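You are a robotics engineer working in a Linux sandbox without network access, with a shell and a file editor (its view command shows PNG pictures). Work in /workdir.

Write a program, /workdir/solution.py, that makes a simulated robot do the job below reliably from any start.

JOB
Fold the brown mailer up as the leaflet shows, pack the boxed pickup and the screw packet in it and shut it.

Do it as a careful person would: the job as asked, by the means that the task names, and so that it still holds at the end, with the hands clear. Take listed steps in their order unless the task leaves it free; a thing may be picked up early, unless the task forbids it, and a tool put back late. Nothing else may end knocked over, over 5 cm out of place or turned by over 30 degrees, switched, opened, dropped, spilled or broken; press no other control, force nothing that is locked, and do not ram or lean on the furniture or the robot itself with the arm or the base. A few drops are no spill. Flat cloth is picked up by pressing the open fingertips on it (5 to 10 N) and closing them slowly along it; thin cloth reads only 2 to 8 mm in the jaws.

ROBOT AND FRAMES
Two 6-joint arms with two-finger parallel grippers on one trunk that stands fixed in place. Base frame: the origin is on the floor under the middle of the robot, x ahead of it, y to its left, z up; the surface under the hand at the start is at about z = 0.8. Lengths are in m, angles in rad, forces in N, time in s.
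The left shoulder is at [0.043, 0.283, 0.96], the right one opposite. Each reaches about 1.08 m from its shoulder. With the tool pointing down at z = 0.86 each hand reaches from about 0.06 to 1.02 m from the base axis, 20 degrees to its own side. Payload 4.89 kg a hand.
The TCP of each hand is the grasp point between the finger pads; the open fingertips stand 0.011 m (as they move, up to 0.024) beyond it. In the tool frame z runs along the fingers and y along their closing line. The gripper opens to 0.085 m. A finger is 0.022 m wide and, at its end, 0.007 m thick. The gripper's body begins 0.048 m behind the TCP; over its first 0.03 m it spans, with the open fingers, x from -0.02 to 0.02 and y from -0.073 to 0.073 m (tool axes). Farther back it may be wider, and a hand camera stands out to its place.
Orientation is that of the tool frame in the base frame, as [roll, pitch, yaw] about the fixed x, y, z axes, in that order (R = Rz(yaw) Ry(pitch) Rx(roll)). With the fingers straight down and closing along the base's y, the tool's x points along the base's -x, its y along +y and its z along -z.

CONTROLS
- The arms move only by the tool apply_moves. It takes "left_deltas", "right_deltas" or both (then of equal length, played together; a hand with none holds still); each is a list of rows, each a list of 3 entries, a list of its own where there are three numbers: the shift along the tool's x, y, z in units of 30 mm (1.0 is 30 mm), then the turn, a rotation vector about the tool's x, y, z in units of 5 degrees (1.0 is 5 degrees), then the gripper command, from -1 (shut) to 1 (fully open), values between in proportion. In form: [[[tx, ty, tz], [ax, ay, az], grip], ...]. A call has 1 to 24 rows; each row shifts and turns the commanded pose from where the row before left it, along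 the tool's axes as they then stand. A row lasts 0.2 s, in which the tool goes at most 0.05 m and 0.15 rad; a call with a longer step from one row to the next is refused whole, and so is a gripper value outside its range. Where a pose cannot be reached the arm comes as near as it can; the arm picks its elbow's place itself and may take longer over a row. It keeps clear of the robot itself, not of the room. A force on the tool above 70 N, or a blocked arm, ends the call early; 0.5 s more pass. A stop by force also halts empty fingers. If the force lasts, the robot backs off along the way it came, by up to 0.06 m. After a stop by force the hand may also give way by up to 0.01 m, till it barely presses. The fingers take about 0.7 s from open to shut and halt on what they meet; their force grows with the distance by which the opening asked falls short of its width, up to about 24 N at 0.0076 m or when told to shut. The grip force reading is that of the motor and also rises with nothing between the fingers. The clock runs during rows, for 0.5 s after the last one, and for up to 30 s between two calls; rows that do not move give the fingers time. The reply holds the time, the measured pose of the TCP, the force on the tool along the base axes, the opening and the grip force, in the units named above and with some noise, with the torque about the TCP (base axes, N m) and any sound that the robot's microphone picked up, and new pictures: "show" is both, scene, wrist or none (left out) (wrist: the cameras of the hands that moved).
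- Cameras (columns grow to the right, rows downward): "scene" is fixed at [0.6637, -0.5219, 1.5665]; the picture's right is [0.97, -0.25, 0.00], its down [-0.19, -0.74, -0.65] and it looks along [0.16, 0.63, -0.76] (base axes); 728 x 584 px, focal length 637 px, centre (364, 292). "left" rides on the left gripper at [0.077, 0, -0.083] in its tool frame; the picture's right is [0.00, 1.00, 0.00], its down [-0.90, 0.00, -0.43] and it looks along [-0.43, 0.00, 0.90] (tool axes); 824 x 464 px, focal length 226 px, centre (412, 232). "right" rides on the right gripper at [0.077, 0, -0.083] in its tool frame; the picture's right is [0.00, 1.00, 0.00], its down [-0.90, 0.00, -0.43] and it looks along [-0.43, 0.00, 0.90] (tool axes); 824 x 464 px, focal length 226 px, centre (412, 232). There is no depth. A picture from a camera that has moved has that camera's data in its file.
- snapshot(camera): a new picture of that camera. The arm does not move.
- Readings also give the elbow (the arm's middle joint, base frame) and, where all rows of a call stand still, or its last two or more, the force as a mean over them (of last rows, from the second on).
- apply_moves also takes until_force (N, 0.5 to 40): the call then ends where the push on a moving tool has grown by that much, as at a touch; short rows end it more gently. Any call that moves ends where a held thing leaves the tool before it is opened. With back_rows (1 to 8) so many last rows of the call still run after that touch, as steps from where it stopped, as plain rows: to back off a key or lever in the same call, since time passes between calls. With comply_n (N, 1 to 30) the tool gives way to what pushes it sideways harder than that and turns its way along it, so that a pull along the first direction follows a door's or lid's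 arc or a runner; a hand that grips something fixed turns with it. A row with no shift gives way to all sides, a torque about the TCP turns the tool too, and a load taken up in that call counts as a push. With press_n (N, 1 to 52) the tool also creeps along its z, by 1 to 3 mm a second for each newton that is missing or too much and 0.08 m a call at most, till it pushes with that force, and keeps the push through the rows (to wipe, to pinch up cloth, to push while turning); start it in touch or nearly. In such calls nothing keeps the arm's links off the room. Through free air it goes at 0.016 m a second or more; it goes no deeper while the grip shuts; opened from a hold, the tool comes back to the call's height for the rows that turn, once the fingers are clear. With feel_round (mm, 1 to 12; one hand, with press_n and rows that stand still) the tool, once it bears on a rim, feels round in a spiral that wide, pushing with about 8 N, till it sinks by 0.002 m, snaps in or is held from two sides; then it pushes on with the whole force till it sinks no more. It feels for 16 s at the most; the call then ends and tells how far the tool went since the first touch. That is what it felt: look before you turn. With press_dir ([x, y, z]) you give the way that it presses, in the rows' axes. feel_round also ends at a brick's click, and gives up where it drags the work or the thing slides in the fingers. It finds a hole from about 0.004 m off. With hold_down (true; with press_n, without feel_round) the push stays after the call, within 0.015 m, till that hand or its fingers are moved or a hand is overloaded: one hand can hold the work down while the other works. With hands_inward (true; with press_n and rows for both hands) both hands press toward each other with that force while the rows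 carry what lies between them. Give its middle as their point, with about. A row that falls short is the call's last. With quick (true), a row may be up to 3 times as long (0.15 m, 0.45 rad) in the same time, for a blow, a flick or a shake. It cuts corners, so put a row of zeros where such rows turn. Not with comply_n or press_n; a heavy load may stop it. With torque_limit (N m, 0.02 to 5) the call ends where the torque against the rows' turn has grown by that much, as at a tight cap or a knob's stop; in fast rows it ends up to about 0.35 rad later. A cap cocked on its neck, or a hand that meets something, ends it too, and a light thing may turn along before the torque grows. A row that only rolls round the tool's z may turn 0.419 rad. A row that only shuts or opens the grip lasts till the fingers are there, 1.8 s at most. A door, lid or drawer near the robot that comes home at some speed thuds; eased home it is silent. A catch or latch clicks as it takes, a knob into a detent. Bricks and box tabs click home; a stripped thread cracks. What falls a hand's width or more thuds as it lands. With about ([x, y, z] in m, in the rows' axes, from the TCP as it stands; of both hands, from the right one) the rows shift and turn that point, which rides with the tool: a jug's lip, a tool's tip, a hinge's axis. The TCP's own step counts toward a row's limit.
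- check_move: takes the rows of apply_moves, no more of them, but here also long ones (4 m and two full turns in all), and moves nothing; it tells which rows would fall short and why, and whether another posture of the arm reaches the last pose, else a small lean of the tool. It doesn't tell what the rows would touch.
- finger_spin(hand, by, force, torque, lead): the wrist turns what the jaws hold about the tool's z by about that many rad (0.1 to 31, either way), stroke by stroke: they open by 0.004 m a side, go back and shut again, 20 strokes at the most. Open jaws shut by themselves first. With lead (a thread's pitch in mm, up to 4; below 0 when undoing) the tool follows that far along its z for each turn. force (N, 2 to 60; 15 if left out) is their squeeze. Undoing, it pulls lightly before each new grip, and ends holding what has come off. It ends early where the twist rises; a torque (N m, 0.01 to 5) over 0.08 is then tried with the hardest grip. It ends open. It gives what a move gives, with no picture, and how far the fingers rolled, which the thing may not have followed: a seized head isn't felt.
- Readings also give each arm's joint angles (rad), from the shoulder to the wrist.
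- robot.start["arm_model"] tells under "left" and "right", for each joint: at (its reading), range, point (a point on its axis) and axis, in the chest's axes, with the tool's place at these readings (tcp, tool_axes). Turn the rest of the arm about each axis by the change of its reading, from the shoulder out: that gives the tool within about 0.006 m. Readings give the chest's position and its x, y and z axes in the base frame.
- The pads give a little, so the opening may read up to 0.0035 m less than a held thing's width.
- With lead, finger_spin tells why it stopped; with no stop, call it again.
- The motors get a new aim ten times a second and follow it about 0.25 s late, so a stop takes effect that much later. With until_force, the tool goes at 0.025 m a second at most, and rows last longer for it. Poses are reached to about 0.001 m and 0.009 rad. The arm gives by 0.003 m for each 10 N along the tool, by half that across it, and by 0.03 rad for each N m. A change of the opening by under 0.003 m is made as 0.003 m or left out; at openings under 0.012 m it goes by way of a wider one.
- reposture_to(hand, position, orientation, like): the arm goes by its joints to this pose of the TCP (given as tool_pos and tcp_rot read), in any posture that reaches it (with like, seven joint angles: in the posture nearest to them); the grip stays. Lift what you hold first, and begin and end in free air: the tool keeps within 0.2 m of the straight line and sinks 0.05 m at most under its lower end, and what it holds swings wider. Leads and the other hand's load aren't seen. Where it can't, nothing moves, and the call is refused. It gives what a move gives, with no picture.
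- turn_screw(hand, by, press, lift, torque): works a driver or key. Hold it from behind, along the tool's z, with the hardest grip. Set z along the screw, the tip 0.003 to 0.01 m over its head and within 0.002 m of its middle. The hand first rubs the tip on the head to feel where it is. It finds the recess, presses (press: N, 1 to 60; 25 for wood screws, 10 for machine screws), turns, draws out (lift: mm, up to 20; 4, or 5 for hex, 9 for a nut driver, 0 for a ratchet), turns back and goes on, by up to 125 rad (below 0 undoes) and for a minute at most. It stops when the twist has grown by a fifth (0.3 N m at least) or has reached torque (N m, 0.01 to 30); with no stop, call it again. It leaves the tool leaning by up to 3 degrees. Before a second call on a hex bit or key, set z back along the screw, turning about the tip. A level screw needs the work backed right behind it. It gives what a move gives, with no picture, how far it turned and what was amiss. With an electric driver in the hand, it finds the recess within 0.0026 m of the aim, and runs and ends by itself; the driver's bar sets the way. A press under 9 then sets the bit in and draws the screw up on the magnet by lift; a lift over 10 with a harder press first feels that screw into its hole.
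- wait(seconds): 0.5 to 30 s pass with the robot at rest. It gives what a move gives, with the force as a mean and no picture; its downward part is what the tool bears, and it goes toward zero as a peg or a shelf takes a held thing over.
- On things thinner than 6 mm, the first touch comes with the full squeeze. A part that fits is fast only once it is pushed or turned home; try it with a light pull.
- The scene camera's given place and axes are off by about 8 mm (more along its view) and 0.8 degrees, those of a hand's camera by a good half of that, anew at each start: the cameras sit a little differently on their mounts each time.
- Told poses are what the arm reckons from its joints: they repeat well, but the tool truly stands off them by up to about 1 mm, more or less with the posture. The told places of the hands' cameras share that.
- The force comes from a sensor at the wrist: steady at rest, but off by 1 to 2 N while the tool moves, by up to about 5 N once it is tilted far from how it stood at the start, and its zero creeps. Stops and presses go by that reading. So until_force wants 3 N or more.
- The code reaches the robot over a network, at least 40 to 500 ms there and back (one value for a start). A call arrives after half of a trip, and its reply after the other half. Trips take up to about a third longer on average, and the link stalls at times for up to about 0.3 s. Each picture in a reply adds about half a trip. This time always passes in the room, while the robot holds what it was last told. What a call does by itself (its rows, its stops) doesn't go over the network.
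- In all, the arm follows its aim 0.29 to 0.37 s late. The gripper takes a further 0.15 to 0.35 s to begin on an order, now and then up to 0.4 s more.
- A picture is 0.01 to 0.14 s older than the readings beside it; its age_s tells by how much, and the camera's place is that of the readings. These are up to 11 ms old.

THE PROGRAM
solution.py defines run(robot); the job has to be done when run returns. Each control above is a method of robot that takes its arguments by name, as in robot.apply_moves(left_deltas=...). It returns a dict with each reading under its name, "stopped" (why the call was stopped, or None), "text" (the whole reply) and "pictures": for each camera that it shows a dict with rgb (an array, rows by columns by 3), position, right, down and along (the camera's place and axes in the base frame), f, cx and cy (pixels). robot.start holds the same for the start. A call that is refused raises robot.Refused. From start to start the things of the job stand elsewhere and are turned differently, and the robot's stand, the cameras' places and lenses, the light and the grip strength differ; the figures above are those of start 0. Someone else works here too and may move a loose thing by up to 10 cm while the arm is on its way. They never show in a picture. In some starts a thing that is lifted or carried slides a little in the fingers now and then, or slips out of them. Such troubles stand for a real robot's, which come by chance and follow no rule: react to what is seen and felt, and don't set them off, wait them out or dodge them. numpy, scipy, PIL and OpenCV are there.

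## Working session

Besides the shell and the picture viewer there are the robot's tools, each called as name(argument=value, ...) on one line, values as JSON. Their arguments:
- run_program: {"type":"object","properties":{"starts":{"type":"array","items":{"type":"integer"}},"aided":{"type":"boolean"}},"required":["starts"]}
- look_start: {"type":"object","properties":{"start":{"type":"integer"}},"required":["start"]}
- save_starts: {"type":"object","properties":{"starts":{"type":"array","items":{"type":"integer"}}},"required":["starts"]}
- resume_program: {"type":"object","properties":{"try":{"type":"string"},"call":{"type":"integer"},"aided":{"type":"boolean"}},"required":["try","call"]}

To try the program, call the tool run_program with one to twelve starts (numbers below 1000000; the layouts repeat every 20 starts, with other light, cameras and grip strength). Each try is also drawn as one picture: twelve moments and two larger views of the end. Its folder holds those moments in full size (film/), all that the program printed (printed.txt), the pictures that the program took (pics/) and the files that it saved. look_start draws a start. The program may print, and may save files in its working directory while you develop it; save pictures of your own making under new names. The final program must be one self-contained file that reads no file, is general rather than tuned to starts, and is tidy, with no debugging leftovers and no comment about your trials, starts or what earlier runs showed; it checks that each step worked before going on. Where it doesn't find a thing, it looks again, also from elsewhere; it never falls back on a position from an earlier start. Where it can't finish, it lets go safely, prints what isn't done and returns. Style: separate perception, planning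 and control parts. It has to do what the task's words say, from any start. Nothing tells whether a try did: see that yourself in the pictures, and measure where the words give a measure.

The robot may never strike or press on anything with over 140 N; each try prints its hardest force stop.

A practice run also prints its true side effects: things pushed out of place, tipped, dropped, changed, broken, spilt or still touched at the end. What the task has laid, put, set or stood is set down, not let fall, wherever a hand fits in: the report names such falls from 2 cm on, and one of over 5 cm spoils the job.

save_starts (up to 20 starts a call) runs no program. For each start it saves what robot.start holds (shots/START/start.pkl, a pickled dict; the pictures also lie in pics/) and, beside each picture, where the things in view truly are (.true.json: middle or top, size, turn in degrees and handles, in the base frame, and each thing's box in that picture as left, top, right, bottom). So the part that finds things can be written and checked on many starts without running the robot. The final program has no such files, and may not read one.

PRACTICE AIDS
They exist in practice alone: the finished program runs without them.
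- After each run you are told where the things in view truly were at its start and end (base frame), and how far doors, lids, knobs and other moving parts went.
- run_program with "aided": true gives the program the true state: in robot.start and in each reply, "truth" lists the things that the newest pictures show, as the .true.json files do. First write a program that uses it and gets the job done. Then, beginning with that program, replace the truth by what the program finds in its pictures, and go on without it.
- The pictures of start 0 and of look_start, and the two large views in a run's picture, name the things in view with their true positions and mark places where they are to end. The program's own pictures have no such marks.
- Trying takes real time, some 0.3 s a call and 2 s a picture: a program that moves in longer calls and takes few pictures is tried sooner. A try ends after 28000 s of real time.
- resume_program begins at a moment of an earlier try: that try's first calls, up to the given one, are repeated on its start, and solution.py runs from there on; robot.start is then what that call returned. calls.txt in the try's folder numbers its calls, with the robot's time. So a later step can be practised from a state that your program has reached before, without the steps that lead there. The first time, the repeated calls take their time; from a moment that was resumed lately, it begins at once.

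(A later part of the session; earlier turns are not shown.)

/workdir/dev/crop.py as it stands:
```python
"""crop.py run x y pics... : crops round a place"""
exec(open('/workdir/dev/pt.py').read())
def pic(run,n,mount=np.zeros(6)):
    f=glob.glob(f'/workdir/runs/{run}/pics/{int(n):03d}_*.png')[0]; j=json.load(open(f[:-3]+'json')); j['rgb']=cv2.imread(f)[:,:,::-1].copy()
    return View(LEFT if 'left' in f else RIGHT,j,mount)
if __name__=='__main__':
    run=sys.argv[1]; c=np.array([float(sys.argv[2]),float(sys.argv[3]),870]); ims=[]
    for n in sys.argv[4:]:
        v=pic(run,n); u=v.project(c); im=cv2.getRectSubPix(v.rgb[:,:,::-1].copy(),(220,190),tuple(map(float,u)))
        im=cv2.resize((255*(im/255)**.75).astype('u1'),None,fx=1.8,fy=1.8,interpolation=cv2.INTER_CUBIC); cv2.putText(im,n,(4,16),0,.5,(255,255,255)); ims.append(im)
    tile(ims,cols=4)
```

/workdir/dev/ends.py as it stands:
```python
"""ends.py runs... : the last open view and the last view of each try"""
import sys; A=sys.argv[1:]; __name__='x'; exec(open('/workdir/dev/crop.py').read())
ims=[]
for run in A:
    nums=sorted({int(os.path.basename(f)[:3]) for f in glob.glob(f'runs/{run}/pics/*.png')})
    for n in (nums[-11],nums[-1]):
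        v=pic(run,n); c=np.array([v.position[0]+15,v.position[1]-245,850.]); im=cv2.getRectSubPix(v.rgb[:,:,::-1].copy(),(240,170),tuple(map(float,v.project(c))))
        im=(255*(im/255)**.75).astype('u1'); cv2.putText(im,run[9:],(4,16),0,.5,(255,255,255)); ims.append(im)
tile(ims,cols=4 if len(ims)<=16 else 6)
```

View /workdir/view/p.jpg

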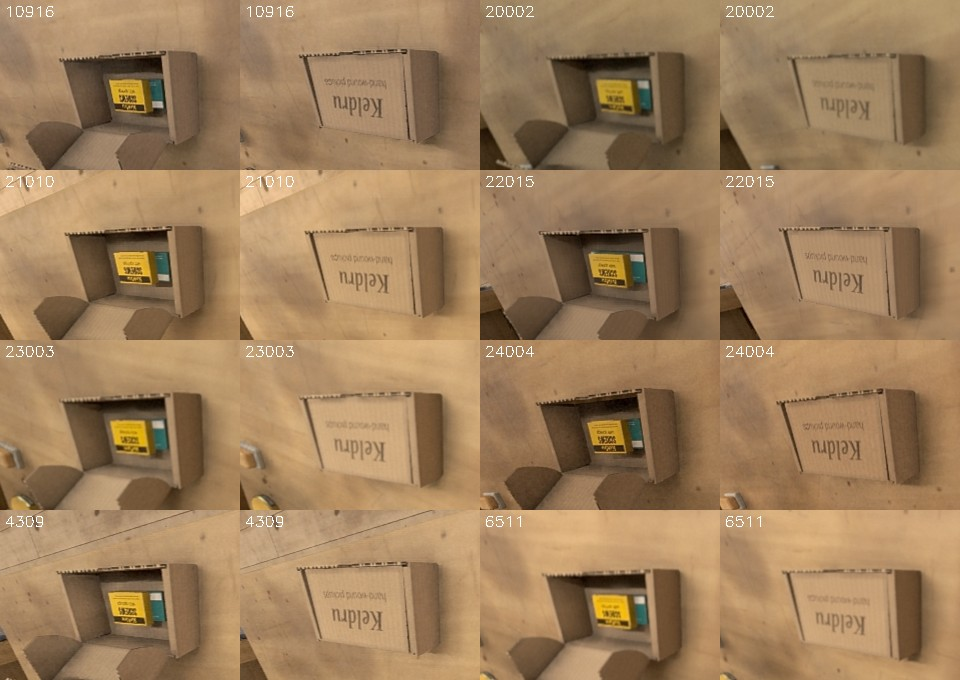

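run_program(starts=[30000,31001,32005,33006,34007,35008])

```text
start 30000: the program ran to its end; ended at 1291 s after 524 calls; force stops 0; side effects: none; picture: runs/065_start30000/film.png
truly, at the start (base frame, m): brown mailer middle [0.774, -0.011, 0.801], turned 68.0 degrees; boxed pickup middle [0.816, 0.265, 0.809], turned -167.0 degrees; brown mailer inside top [0.77, -0.009, 0.803], turned 68.0 degrees; screw packet middle [0.916, -0.15, 0.808], turned -76.0 degrees; brown mailer left inner wall middle [0.706, -0.18, 0.801], turned to -0.0 degrees (shut 90.0, open 0.0); brown mailer left back ear middle [0.666, -0.08, 0.801], turned to 0.0 degrees (shut 90.0, open 0.0); brown mailer left wall top middle [0.718, -0.151, 0.801], turned to -0.0 degrees (shut 90.0, open 0.0); brown mailer left lid wing middle [0.598, -0.046, 0.801], turned to 0.0 degrees (shut 90.0, open 0.0); brown mailer left outer wall middle [0.73, -0.12, 0.801], turned to -0.0 degrees (shut 90.0, open 0.0); brown mailer left front ear middle [0.804, -0.136, 0.801], turned to -0.0 degrees (shut 90.0, open 0.0); brown mailer back wall middle [0.703, 0.018, 0.801], turned to -0.0 degrees (shut 90.0, open 0.0); brown mailer lid middle [0.635, 0.046, 0.801], turned to -0.0 degrees (shut 90.0, open 0.0); brown mailer right lid wing middle [0.672, 0.137, 0.801], turned to 0.0 degrees (shut 90.0, open 0.0); brown mailer tuck flap middle [0.569, 0.072, 0.801], turned to -0.0 degrees (shut 90.0, open 0.0); brown mailer front wall middle [0.844, -0.039, 0.801], turned to -0.0 degrees (shut 90.0, open 0.0); brown mailer right back ear middle [0.744, 0.115, 0.801], turned to 0.0 degrees (shut 90.0, open 0.0)
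truly, at the end (base frame, m): brown mailer left wall top middle [0.512, 0.077, 0.86], turned to 90.6 degrees (shut 90.0, open 0.0); brown mailer right wall top middle [0.503, -0.093, 0.861], turned to 89.0 degrees (shut 90.0, open 0.0); brown mailer left outer wall middle [0.513, 0.081, 0.831], turned to 89.5 degrees (shut 90.0, open 0.0); brown mailer left lid wing middle [0.514, 0.069, 0.837], turned to 89.8 degrees (shut 90.0, open 0.0); brown mailer left inner wall middle [0.512, 0.074, 0.832], turned to 88.7 degrees (shut 90.0, open 0.0); brown mailer right outer wall middle [0.503, -0.096, 0.831], turned to 89.5 degrees (shut 90.0, open 0.0); brown mailer right lid wing middle [0.505, -0.085, 0.837], turned to 89.9 degrees (shut 90.0, open 0.0); brown mailer right inner wall middle [0.503, -0.089, 0.832], turned to 90.3 degrees (shut 90.0, open 0.0); brown mailer lid middle [0.508, -0.008, 0.858], turned to 91.4 degrees (shut 90.0, open 0.0); brown mailer back wall middle [0.553, -0.01, 0.831], turned to 91.3 degrees (shut 90.0, open 0.0); brown mailer tuck flap middle [0.464, -0.005, 0.83], turned to 88.2 degrees (shut 90.0, open 0.0); brown mailer front wall middle [0.461, -0.005, 0.831], turned to 89.1 degrees (shut 90.0, open 0.0); felt polishing block middle [0.766, -0.42, 0.818], turned -82.0 degrees; bench tuner switch middle [0.942, 0.324, 0.845], turned to -0.0 degrees (shut 0.0, open 50.0)
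truly, parts that move: brown mailer left inner wall turns from 90 (shut) to 0 (open) degrees: -0 at the start, -0 to 103.8 on the way, 88.7 at the end; brown mailer left back ear turns from 90 (shut) to 0 (open) degrees: 0 at the start, -21.4 to 164.6 on the way, 89.4 at the end; brown mailer left wall top turns from 90 (shut) to 0 (open) degrees: -0 at the start, -0.4 to 98.8 on the way, 90.6 at the end; brown mailer left lid wing turns from 90 (shut) to 0 (open) degrees: 0 at the start, -0.9 to 162.8 on the way, 89.8 at the end; brown mailer left outer wall turns from 90 (shut) to 0 (open) degrees: -0 at the start, -0.5 to 90.4 on the way, 89.5 at the end; brown mailer left front ear turns from 90 (shut) to 0 (open) degrees: -0 at the start, -37 to 165.9 on the way, 89.4 at the end; brown mailer back wall turns from 90 (shut) to 0 (open) degrees: -0 at the start, -0 to 145.5 on the way, 91.3 at the end; brown mailer lid turns from 90 (shut) to 0 (open) degrees: -0 at the start, -61.4 to 91.5 on the way, 91.4 at the end
The mailer is folded, packed and shut.

start 31001: the program ran to its end; ended at 1288 s after 509 calls; force stops 0; side effects: none; picture: runs/065_start31001/film.png
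truly, at the start (base frame, m): brown mailer middle [0.584, -0.011, 0.801], turned 2.0 degrees; boxed pickup middle [0.756, 0.212, 0.809], turned -14.0 degrees; brown mailer inside top [0.584, -0.007, 0.803], turned 2.0 degrees; screw packet middle [0.739, -0.241, 0.808], turned -107.0 degrees; brown mailer lid middle [0.579, 0.14, 0.801], turned to -0.0 degrees (shut 90.0, open 0.0); brown mailer left lid wing middle [0.48, 0.136, 0.801], turned to 0.0 degrees (shut 90.0, open 0.0); brown mailer tuck flap middle [0.576, 0.21, 0.801], turned to -0.0 degrees (shut 90.0, open 0.0); brown mailer back wall middle [0.581, 0.065, 0.801], turned to -0.0 degrees (shut 90.0, open 0.0); brown mailer left back ear middle [0.476, 0.06, 0.801], turned to 0.0 degrees (shut 90.0, open 0.0); brown mailer right lid wing middle [0.677, 0.142, 0.801], turned to 0.0 degrees (shut 90.0, open 0.0); brown mailer right back ear middle [0.686, 0.067, 0.801], turned to 0.0 degrees (shut 90.0, open 0.0); brown mailer left outer wall middle [0.466, -0.015, 0.801], turned to -0.0 degrees (shut 90.0, open 0.0); brown mailer left wall top middle [0.433, -0.016, 0.801], turned to -0.0 degrees (shut 90.0, open 0.0); brown mailer left front ear middle [0.481, -0.089, 0.801], turned to -0.0 degrees (shut 90.0, open 0.0); felt polishing block middle [0.577, -0.468, 0.818], turned -91.0 degrees; brown mailer left inner wall middle [0.401, -0.017, 0.801], turned to -0.0 degrees (shut 90.0, open 0.0)
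truly, at the end (base frame, m): brown mailer left wall top middle [0.512, 0.081, 0.861], turned to 89.4 degrees (shut 90.0, open 0.0); brown mailer right wall top middle [0.513, -0.089, 0.861], turned to 89.1 degrees (shut 90.0, open 0.0); brown mailer left outer wall middle [0.512, 0.084, 0.831], turned to 89.5 degrees (shut 90.0, open 0.0); brown mailer right outer wall middle [0.513, -0.093, 0.831], turned to 89.5 degrees (shut 90.0, open 0.0); brown mailer left lid wing middle [0.514, 0.073, 0.837], turned to 90.1 degrees (shut 90.0, open 0.0); brown mailer right lid wing middle [0.514, -0.081, 0.837], turned to 90.1 degrees (shut 90.0, open 0.0); brown mailer left inner wall middle [0.512, 0.077, 0.832], turned to 89.9 degrees (shut 90.0, open 0.0); brown mailer right inner wall middle [0.513, -0.086, 0.832], turned to 90.2 degrees (shut 90.0, open 0.0); brown mailer lid middle [0.513, -0.004, 0.858], turned to 91.4 degrees (shut 90.0, open 0.0); brown mailer back wall middle [0.558, -0.004, 0.831], turned to 91.3 degrees (shut 90.0, open 0.0); brown mailer tuck flap middle [0.469, -0.004, 0.83], turned to 88.1 degrees (shut 90.0, open 0.0); brown mailer front wall middle [0.466, -0.004, 0.831], turned to 89.1 degrees (shut 90.0, open 0.0); felt polishing block middle [0.577, -0.468, 0.818], turned -91.0 degrees; bench tuner switch middle [0.865, 0.241, 0.845], turned to -0.0 degrees (shut 0.0, open 50.0); open wax tin middle [0.737, -0.471, 0.81], turned -91.0 degrees; mailer leaflet middle [0.924, -0.132, 0.943], turned -86.0 degrees
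truly, parts that move: brown mailer lid turns from 90 (shut) to 0 (open) degrees: -0 at the start, -62 to 91.5 on the way, 91.4 at the end; brown mailer left lid wing turns from 90 (shut) to 0 (open) degrees: 0 at the start, -1.1 to 162.5 on the way, 90.1 at the end; brown mailer tuck flap turns from 90 (shut) to 0 (open) degrees: -0 at the start, -4.3 to 132.2 on the way, 88.1 at the end; brown mailer back wall turns from 90 (shut) to 0 (open) degrees: -0 at the start, -0 to 144.2 on the way, 91.3 at the end; brown mailer left back ear turns from 90 (shut) to 0 (open) degrees: 0 at the start, -18 to 167.7 on the way, 89.4 at the end; brown mailer right lid wing turns from 90 (shut) to 0 (open) degrees: 0 at the start, 0 to 164.2 on the way, 90.1 at the end; brown mailer right back ear turns from 90 (shut) to 0 (open) degrees: 0 at the start, -18 to 160.9 on the way, 89.4 at the end; brown mailer left outer wall turns from 90 (shut) to 0 (open) degrees: -0 at the start, -0.5 to 90.4 on the way, 89.5 at the end
The mailer is folded, packed and shut.

start 32005: the program ran to its end; ended at 1449 s after 522 calls; force stops 0; side effects: none; picture: runs/065_start32005/film.png
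truly, at the start (base frame, m): brown mailer middle [0.768, -0.108, 0.801], turned 79.0 degrees; boxed pickup middle [0.915, 0.114, 0.809], turned -78.0 degrees; brown mailer inside top [0.764, -0.107, 0.803], turned 79.0 degrees; screw packet middle [0.909, -0.337, 0.808], turned -118.0 degrees; brown mailer right lid wing middle [0.64, 0.018, 0.801], turned to 0.0 degrees (shut 90.0, open 0.0); brown mailer left inner wall middle [0.733, -0.287, 0.801], turned to -0.0 degrees (shut 90.0, open 0.0); brown mailer right back ear middle [0.715, 0.01, 0.801], turned to 0.0 degrees (shut 90.0, open 0.0); brown mailer right inner wall middle [0.803, 0.072, 0.801], turned to -0.0 degrees (shut 90.0, open 0.0); brown mailer left wall top middle [0.739, -0.256, 0.801], turned to -0.0 degrees (shut 90.0, open 0.0); felt polishing block middle [0.713, -0.598, 0.818], turned -92.0 degrees; brown mailer left lid wing middle [0.602, -0.175, 0.801], turned to 0.0 degrees (shut 90.0, open 0.0); brown mailer left back ear middle [0.675, -0.196, 0.801], turned to 0.0 degrees (shut 90.0, open 0.0); brown mailer right wall top middle [0.797, 0.04, 0.801], turned to -0.0 degrees (shut 90.0, open 0.0); brown mailer left outer wall middle [0.746, -0.223, 0.801], turned to -0.0 degrees (shut 90.0, open 0.0); brown mailer right outer wall middle [0.791, 0.008, 0.801], turned to -0.0 degrees (shut 90.0, open 0.0); brown mailer tuck flap middle [0.551, -0.065, 0.801], turned to -0.0 degrees (shut 90.0, open 0.0)
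truly, at the end (base frame, m): brown mailer left wall top middle [0.514, 0.081, 0.861], turned to 88.8 degrees (shut 90.0, open 0.0); brown mailer right wall top middle [0.506, -0.09, 0.861], turned to 89.6 degrees (shut 90.0, open 0.0); brown mailer left outer wall middle [0.514, 0.084, 0.831], turned to 89.5 degrees (shut 90.0, open 0.0); brown mailer left lid wing middle [0.515, 0.072, 0.837], turned to 91.6 degrees (shut 90.0, open 0.0); brown mailer left inner wall middle [0.514, 0.077, 0.832], turned to 90.5 degrees (shut 90.0, open 0.0); brown mailer right outer wall middle [0.506, -0.093, 0.831], turned to 89.5 degrees (shut 90.0, open 0.0); brown mailer right lid wing middle [0.508, -0.081, 0.837], turned to 91.3 degrees (shut 90.0, open 0.0); brown mailer right inner wall middle [0.507, -0.086, 0.832], turned to 89.7 degrees (shut 90.0, open 0.0); brown mailer lid middle [0.51, -0.005, 0.858], turned to 91.4 degrees (shut 90.0, open 0.0); brown mailer back wall middle [0.556, -0.006, 0.831], turned to 91.3 degrees (shut 90.0, open 0.0); brown mailer tuck flap middle [0.466, -0.003, 0.83], turned to 88.1 degrees (shut 90.0, open 0.0); brown mailer front wall middle [0.463, -0.002, 0.831], turned to 89.1 degrees (shut 90.0, open 0.0); cloths drawer middle [0.569, -0.344, 0.671], slid to 0.0 (shut 0.0, open 0.336); nine-volt battery middle [0.716, 0.555, 0.812], turned -92.0 degrees
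truly, parts that move: brown mailer right lid wing turns from 90 (shut) to 0 (open) degrees: 0 at the start, 0 to 165.3 on the way, 91.3 at the end; brown mailer left inner wall turns from 90 (shut) to 0 (open) degrees: -0 at the start, -0 to 108.6 on the way, 90.5 at the end; brown mailer right back ear turns from 90 (shut) to 0 (open) degrees: 0 at the start, -19.9 to 161.8 on the way, 89.4 at the end; brown mailer right inner wall turns from 90 (shut) to 0 (open) degrees: -0 at the start, -0 to 104.1 on the way, 89.7 at the end; brown mailer left wall top turns from 90 (shut) to 0 (open) degrees: -0 at the start, -0.4 to 98.9 on the way, 88.8 at the end; brown mailer left lid wing turns from 90 (shut) to 0 (open) degrees: 0 at the start, -1 to 163.5 on the way, 91.6 at the end; brown mailer left back ear turns from 90 (shut) to 0 (open) degrees: 0 at the start, -19.9 to 166.9 on the way, 89.4 at the end; brown mailer right wall top turns from 90 (shut) to 0 (open) degrees: -0 at the start, -0 to 94.5 on the way, 89.6 at the end
The mailer is folded, packed and shut.

start 33006: the program ran to its end; ended at 1326 s after 498 calls; force stops 0; side effects: none; picture: runs/065_start33006/film.png
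truly, at the start (base frame, m): brown mailer middle [0.671, -0.095, 0.801], turned -103.0 degrees; boxed pickup middle [0.765, 0.175, 0.809], turned 22.0 degrees; brown mailer inside top [0.674, -0.096, 0.803], turned -103.0 degrees; screw packet middle [0.759, -0.332, 0.808], turned -82.0 degrees; brown mailer left front ear middle [0.622, 0.024, 0.801], turned to -0.0 degrees (shut 90.0, open 0.0); brown mailer right inner wall middle [0.63, -0.273, 0.801], turned to -0.0 degrees (shut 90.0, open 0.0); brown mailer left inner wall middle [0.712, 0.083, 0.801], turned to -0.0 degrees (shut 90.0, open 0.0); brown mailer left wall top middle [0.704, 0.052, 0.801], turned to -0.0 degrees (shut 90.0, open 0.0); brown mailer right wall top middle [0.637, -0.242, 0.801], turned to -0.0 degrees (shut 90.0, open 0.0); brown mailer left outer wall middle [0.697, 0.02, 0.801], turned to -0.0 degrees (shut 90.0, open 0.0); brown mailer right front ear middle [0.574, -0.18, 0.801], turned to -0.0 degrees (shut 90.0, open 0.0); brown mailer right outer wall middle [0.644, -0.21, 0.801], turned to -0.0 degrees (shut 90.0, open 0.0); brown mailer front wall middle [0.597, -0.078, 0.801], turned to -0.0 degrees (shut 90.0, open 0.0); brown mailer right back ear middle [0.72, -0.214, 0.801], turned to 0.0 degrees (shut 90.0, open 0.0); brown mailer left back ear middle [0.767, -0.009, 0.801], turned to 0.0 degrees (shut 90.0, open 0.0); felt polishing block middle [0.573, -0.546, 0.818], turned -98.0 degrees
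truly, at the end (base frame, m): brown mailer right wall top middle [0.508, -0.093, 0.861], turned to 89.1 degrees (shut 90.0, open 0.0); brown mailer left wall top middle [0.505, 0.077, 0.861], turned to 89.6 degrees (shut 90.0, open 0.0); brown mailer right outer wall middle [0.508, -0.097, 0.831], turned to 89.5 degrees (shut 90.0, open 0.0); brown mailer right lid wing middle [0.509, -0.085, 0.837], turned to 90.2 degrees (shut 90.0, open 0.0); brown mailer left outer wall middle [0.505, 0.081, 0.831], turned to 89.5 degrees (shut 90.0, open 0.0); brown mailer left lid wing middle [0.507, 0.069, 0.837], turned to 90.8 degrees (shut 90.0, open 0.0); brown mailer right inner wall middle [0.508, -0.089, 0.832], turned to 90.2 degrees (shut 90.0, open 0.0); brown mailer left inner wall middle [0.506, 0.073, 0.832], turned to 89.7 degrees (shut 90.0, open 0.0); brown mailer lid middle [0.507, -0.008, 0.858], turned to 91.4 degrees (shut 90.0, open 0.0); brown mailer back wall middle [0.552, -0.007, 0.831], turned to 91.3 degrees (shut 90.0, open 0.0); brown mailer tuck flap middle [0.463, -0.009, 0.83], turned to 88.2 degrees (shut 90.0, open 0.0); brown mailer front wall middle [0.46, -0.009, 0.831], turned to 89.1 degrees (shut 90.0, open 0.0); felt polishing block middle [0.573, -0.546, 0.818], turned -98.0 degrees; mailer leaflet middle [0.978, -0.297, 0.943], turned -98.0 degrees; open wax tin middle [0.732, -0.569, 0.81], turned -98.0 degrees
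truly, parts that move: brown mailer left front ear turns from 90 (shut) to 0 (open) degrees: -0 at the start, -33.9 to 164.7 on the way, 89.4 at the end; brown mailer right inner wall turns from 90 (shut) to 0 (open) degrees: -0 at the start, -0 to 108.9 on the way, 90.2 at the end; brown mailer left inner wall turns from 90 (shut) to 0 (open) degrees: -0 at the start, -0 to 101.2 on the way, 89.7 at the end; brown mailer left wall top turns from 90 (shut) to 0 (open) degrees: -0 at the start, -0.3 to 98.1 on the way, 89.6 at the end; brown mailer right wall top turns from 90 (shut) to 0 (open) degrees: -0 at the start, -0 to 98.2 on the way, 89.1 at the end; brown mailer left outer wall turns from 90 (shut) to 0 (open) degrees: -0 at the start, -0 to 90.4 on the way, 89.5 at the end; brown mailer right front ear turns from 90 (shut) to 0 (open) degrees: -0 at the start, -33.9 to 161.2 on the way, 89.4 at the end; brown mailer right outer wall turns from 90 (shut) to 0 (open) degrees: -0 at the start, -0 to 90.4 on the way, 89.5 at the end
While trying to pack the boxed pickup: stopped in row 3 (left hand): the held thing left the tool; the commanded pose is now the measured one
The mailer is folded, packed and shut.

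start 34007: the program ran to its end; ended at 1220 s after 520 calls; force stops 0; side effects: none; picture: runs/065_start34007/film.png
truly, at the start (base frame, m): brown mailer middle [0.593, 0.077, 0.801], turned 65.0 degrees; boxed pickup middle [0.795, 0.16, 0.809], turned -70.0 degrees; brown mailer inside top [0.59, 0.079, 0.803], turned 65.0 degrees; screw packet middle [0.792, -0.219, 0.808], turned -60.0 degrees; brown mailer left inner wall middle [0.515, -0.088, 0.801], turned to -0.0 degrees (shut 90.0, open 0.0); brown mailer left wall top middle [0.529, -0.059, 0.801], turned to -0.0 degrees (shut 90.0, open 0.0); brown mailer left outer wall middle [0.543, -0.03, 0.801], turned to -0.0 degrees (shut 90.0, open 0.0); brown mailer left front ear middle [0.616, -0.05, 0.801], turned to -0.0 degrees (shut 90.0, open 0.0); brown mailer left back ear middle [0.481, 0.014, 0.801], turned to 0.0 degrees (shut 90.0, open 0.0); brown mailer right lid wing middle [0.499, 0.23, 0.801], turned to 0.0 degrees (shut 90.0, open 0.0); brown mailer right back ear middle [0.57, 0.204, 0.801], turned to 0.0 degrees (shut 90.0, open 0.0); brown mailer lid middle [0.457, 0.141, 0.801], turned to -0.0 degrees (shut 90.0, open 0.0); brown mailer back wall middle [0.524, 0.109, 0.801], turned to -0.0 degrees (shut 90.0, open 0.0); brown mailer right outer wall middle [0.643, 0.184, 0.801], turned to -0.0 degrees (shut 90.0, open 0.0); brown mailer tuck flap middle [0.393, 0.171, 0.801], turned to -0.0 degrees (shut 90.0, open 0.0); brown mailer right wall top middle [0.657, 0.214, 0.801], turned to -0.0 degrees (shut 90.0, open 0.0)
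truly, at the end (base frame, m): brown mailer right wall top middle [0.518, -0.093, 0.861], turned to 88.3 degrees (shut 90.0, open 0.0); brown mailer left wall top middle [0.513, 0.078, 0.861], turned to 89.7 degrees (shut 90.0, open 0.0); brown mailer right outer wall middle [0.518, -0.096, 0.831], turned to 89.5 degrees (shut 90.0, open 0.0); brown mailer right lid wing middle [0.52, -0.084, 0.837], turned to 89.9 degrees (shut 90.0, open 0.0); brown mailer left outer wall middle [0.513, 0.081, 0.831], turned to 89.5 degrees (shut 90.0, open 0.0); brown mailer left lid wing middle [0.515, 0.07, 0.837], turned to 89.5 degrees (shut 90.0, open 0.0); brown mailer right inner wall middle [0.518, -0.089, 0.832], turned to 91.0 degrees (shut 90.0, open 0.0); brown mailer left inner wall middle [0.513, 0.074, 0.832], turned to 89.6 degrees (shut 90.0, open 0.0); brown mailer lid middle [0.516, -0.007, 0.858], turned to 91.4 degrees (shut 90.0, open 0.0); brown mailer back wall middle [0.562, -0.006, 0.831], turned to 91.3 degrees (shut 90.0, open 0.0); brown mailer tuck flap middle [0.472, -0.009, 0.83], turned to 88.2 degrees (shut 90.0, open 0.0); brown mailer front wall middle [0.469, -0.009, 0.831], turned to 89.1 degrees (shut 90.0, open 0.0); felt polishing block middle [0.625, -0.467, 0.818], turned -90.0 degrees; bench tuner switch middle [0.893, 0.249, 0.845], turned to -0.0 degrees (shut 0.0, open 50.0); open wax tin middle [0.785, -0.466, 0.81], turned -90.0 degrees; mailer leaflet middle [0.947, -0.119, 0.943], turned -81.0 degrees
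truly, parts that move: brown mailer left inner wall turns from 90 (shut) to 0 (open) degrees: -0 at the start, -0 to 102.4 on the way, 89.6 at the end; brown mailer left wall top turns from 90 (shut) to 0 (open) degrees: -0 at the start, -0.4 to 98.5 on the way, 89.7 at the end; brown mailer left outer wall turns from 90 (shut) to 0 (open) degrees: -0 at the start, -0.6 to 90.4 on the way, 89.5 at the end; brown mailer left front ear turns from 90 (shut) to 0 (open) degrees: -0 at the start, -32.7 to 164.1 on the way, 89.4 at the end; brown mailer left back ear turns from 90 (shut) to 0 (open) degrees: 0 at the start, -20.2 to 166.5 on the way, 89.4 at the end; brown mailer right lid wing turns from 90 (shut) to 0 (open) degrees: 0 at the start, 0 to 165.6 on the way, 89.9 at the end; brown mailer right back ear turns from 90 (shut) to 0 (open) degrees: 0 at the start, -20.2 to 162.6 on the way, 89.4 at the end; brown mailer lid turns from 90 (shut) to 0 (open) degrees: -0 at the start, -61.3 to 91.5 on the way, 91.4 at the end
The mailer is folded, packed and shut.

start 35008: the program ran to its end; ended at 1228 s after 491 calls; force stops 0; side effects: none; picture: runs/065_start35008/film.png
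truly, at the start (base frame, m): brown mailer middle [0.621, -0.18, 0.801], turned -65.0 degrees; boxed pickup middle [0.813, 0.12, 0.809], turned -96.0 degrees; brown mailer inside top [0.625, -0.178, 0.803], turned -65.0 degrees; screw packet middle [0.787, -0.29, 0.808], turned -101.0 degrees; brown mailer right front ear middle [0.599, -0.307, 0.801], turned to -0.0 degrees (shut 90.0, open 0.0); brown mailer front wall middle [0.553, -0.212, 0.801], turned to -0.0 degrees (shut 90.0, open 0.0); brown mailer right outer wall middle [0.671, -0.287, 0.801], turned to -0.0 degrees (shut 90.0, open 0.0); brown mailer right wall top middle [0.685, -0.317, 0.801], turned to -0.0 degrees (shut 90.0, open 0.0); brown mailer right inner wall middle [0.699, -0.346, 0.801], turned to -0.0 degrees (shut 90.0, open 0.0); felt polishing block middle [0.578, -0.541, 0.818], turned -96.0 degrees; brown mailer right back ear middle [0.733, -0.244, 0.801], turned to 0.0 degrees (shut 90.0, open 0.0); brown mailer left front ear middle [0.509, -0.117, 0.801], turned to -0.0 degrees (shut 90.0, open 0.0); brown mailer back wall middle [0.69, -0.148, 0.801], turned to -0.0 degrees (shut 90.0, open 0.0); brown mailer left inner wall middle [0.543, -0.015, 0.801], turned to -0.0 degrees (shut 90.0, open 0.0); brown mailer left outer wall middle [0.571, -0.073, 0.801], turned to -0.0 degrees (shut 90.0, open 0.0); brown mailer left wall top middle [0.557, -0.044, 0.801], turned to -0.0 degrees (shut 90.0, open 0.0)
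truly, at the end (base frame, m): brown mailer left wall top middle [0.509, 0.076, 0.861], turned to 89.6 degrees (shut 90.0, open 0.0); brown mailer right wall top middle [0.501, -0.094, 0.861], turned to 89.3 degrees (shut 90.0, open 0.0); brown mailer left outer wall middle [0.509, 0.079, 0.831], turned to 89.5 degrees (shut 90.0, open 0.0); brown mailer left lid wing middle [0.51, 0.067, 0.837], turned to 92.2 degrees (shut 90.0, open 0.0); brown mailer right outer wall middle [0.501, -0.097, 0.831], turned to 89.5 degrees (shut 90.0, open 0.0); brown mailer left inner wall middle [0.509, 0.072, 0.832], turned to 89.7 degrees (shut 90.0, open 0.0); brown mailer right lid wing middle [0.503, -0.086, 0.837], turned to 89.0 degrees (shut 90.0, open 0.0); brown mailer right inner wall middle [0.502, -0.09, 0.832], turned to 90.0 degrees (shut 90.0, open 0.0); brown mailer lid middle [0.505, -0.009, 0.858], turned to 91.4 degrees (shut 90.0, open 0.0); brown mailer back wall middle [0.551, -0.011, 0.831], turned to 91.3 degrees (shut 90.0, open 0.0); brown mailer tuck flap middle [0.461, -0.007, 0.83], turned to 88.1 degrees (shut 90.0, open 0.0); brown mailer front wall middle [0.458, -0.007, 0.831], turned to 89.1 degrees (shut 90.0, open 0.0); felt polishing block middle [0.578, -0.541, 0.818], turned -96.0 degrees; bench tuner switch middle [0.92, 0.143, 0.845], turned to -0.0 degrees (shut 0.0, open 50.0); mailer leaflet middle [0.955, -0.222, 0.943], turned -95.0 degrees; open wax tin middle [0.737, -0.557, 0.81], turned -96.0 degrees
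truly, parts that move: brown mailer right front ear turns from 90 (shut) to 0 (open) degrees: -0 at the start, -27.9 to 160.7 on the way, 89.4 at the end; brown mailer front wall turns from 90 (shut) to 0 (open) degrees: -0 at the start, -0 to 146.4 on the way, 89.1 at the end; brown mailer right outer wall turns from 90 (shut) to 0 (open) degrees: -0 at the start, -0 to 90.4 on the way, 89.5 at the end; brown mailer right wall top turns from 90 (shut) to 0 (open) degrees: -0 at the start, -0 to 98.5 on the way, 89.3 at the end; brown mailer right inner wall turns from 90 (shut) to 0 (open) degrees: -0 at the start, -0 to 110.3 on the way, 90 at the end; brown mailer right back ear turns from 90 (shut) to 0 (open) degrees: 0 at the start, -22.3 to 159.8 on the way, 89.4 at the end; brown mailer left front ear turns from 90 (shut) to 0 (open) degrees: -0 at the start, -27.9 to 164.4 on the way, 89.4 at the end; brown mailer back wall turns from 90 (shut) to 0 (open) degrees: -0 at the start, -0 to 145.8 on the way, 91.3 at the end
The mailer is folded, packed and shut.
```

```bash
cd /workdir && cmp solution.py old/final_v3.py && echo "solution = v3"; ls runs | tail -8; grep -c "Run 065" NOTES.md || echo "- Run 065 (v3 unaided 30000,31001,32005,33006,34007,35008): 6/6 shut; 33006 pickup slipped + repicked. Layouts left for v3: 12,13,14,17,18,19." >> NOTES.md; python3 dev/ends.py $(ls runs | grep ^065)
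```

```text
solution = v3
064_start4309
064_start6511
065_start30000
065_start31001
065_start32005
065_start33006
065_start34007
065_start35008
0
```

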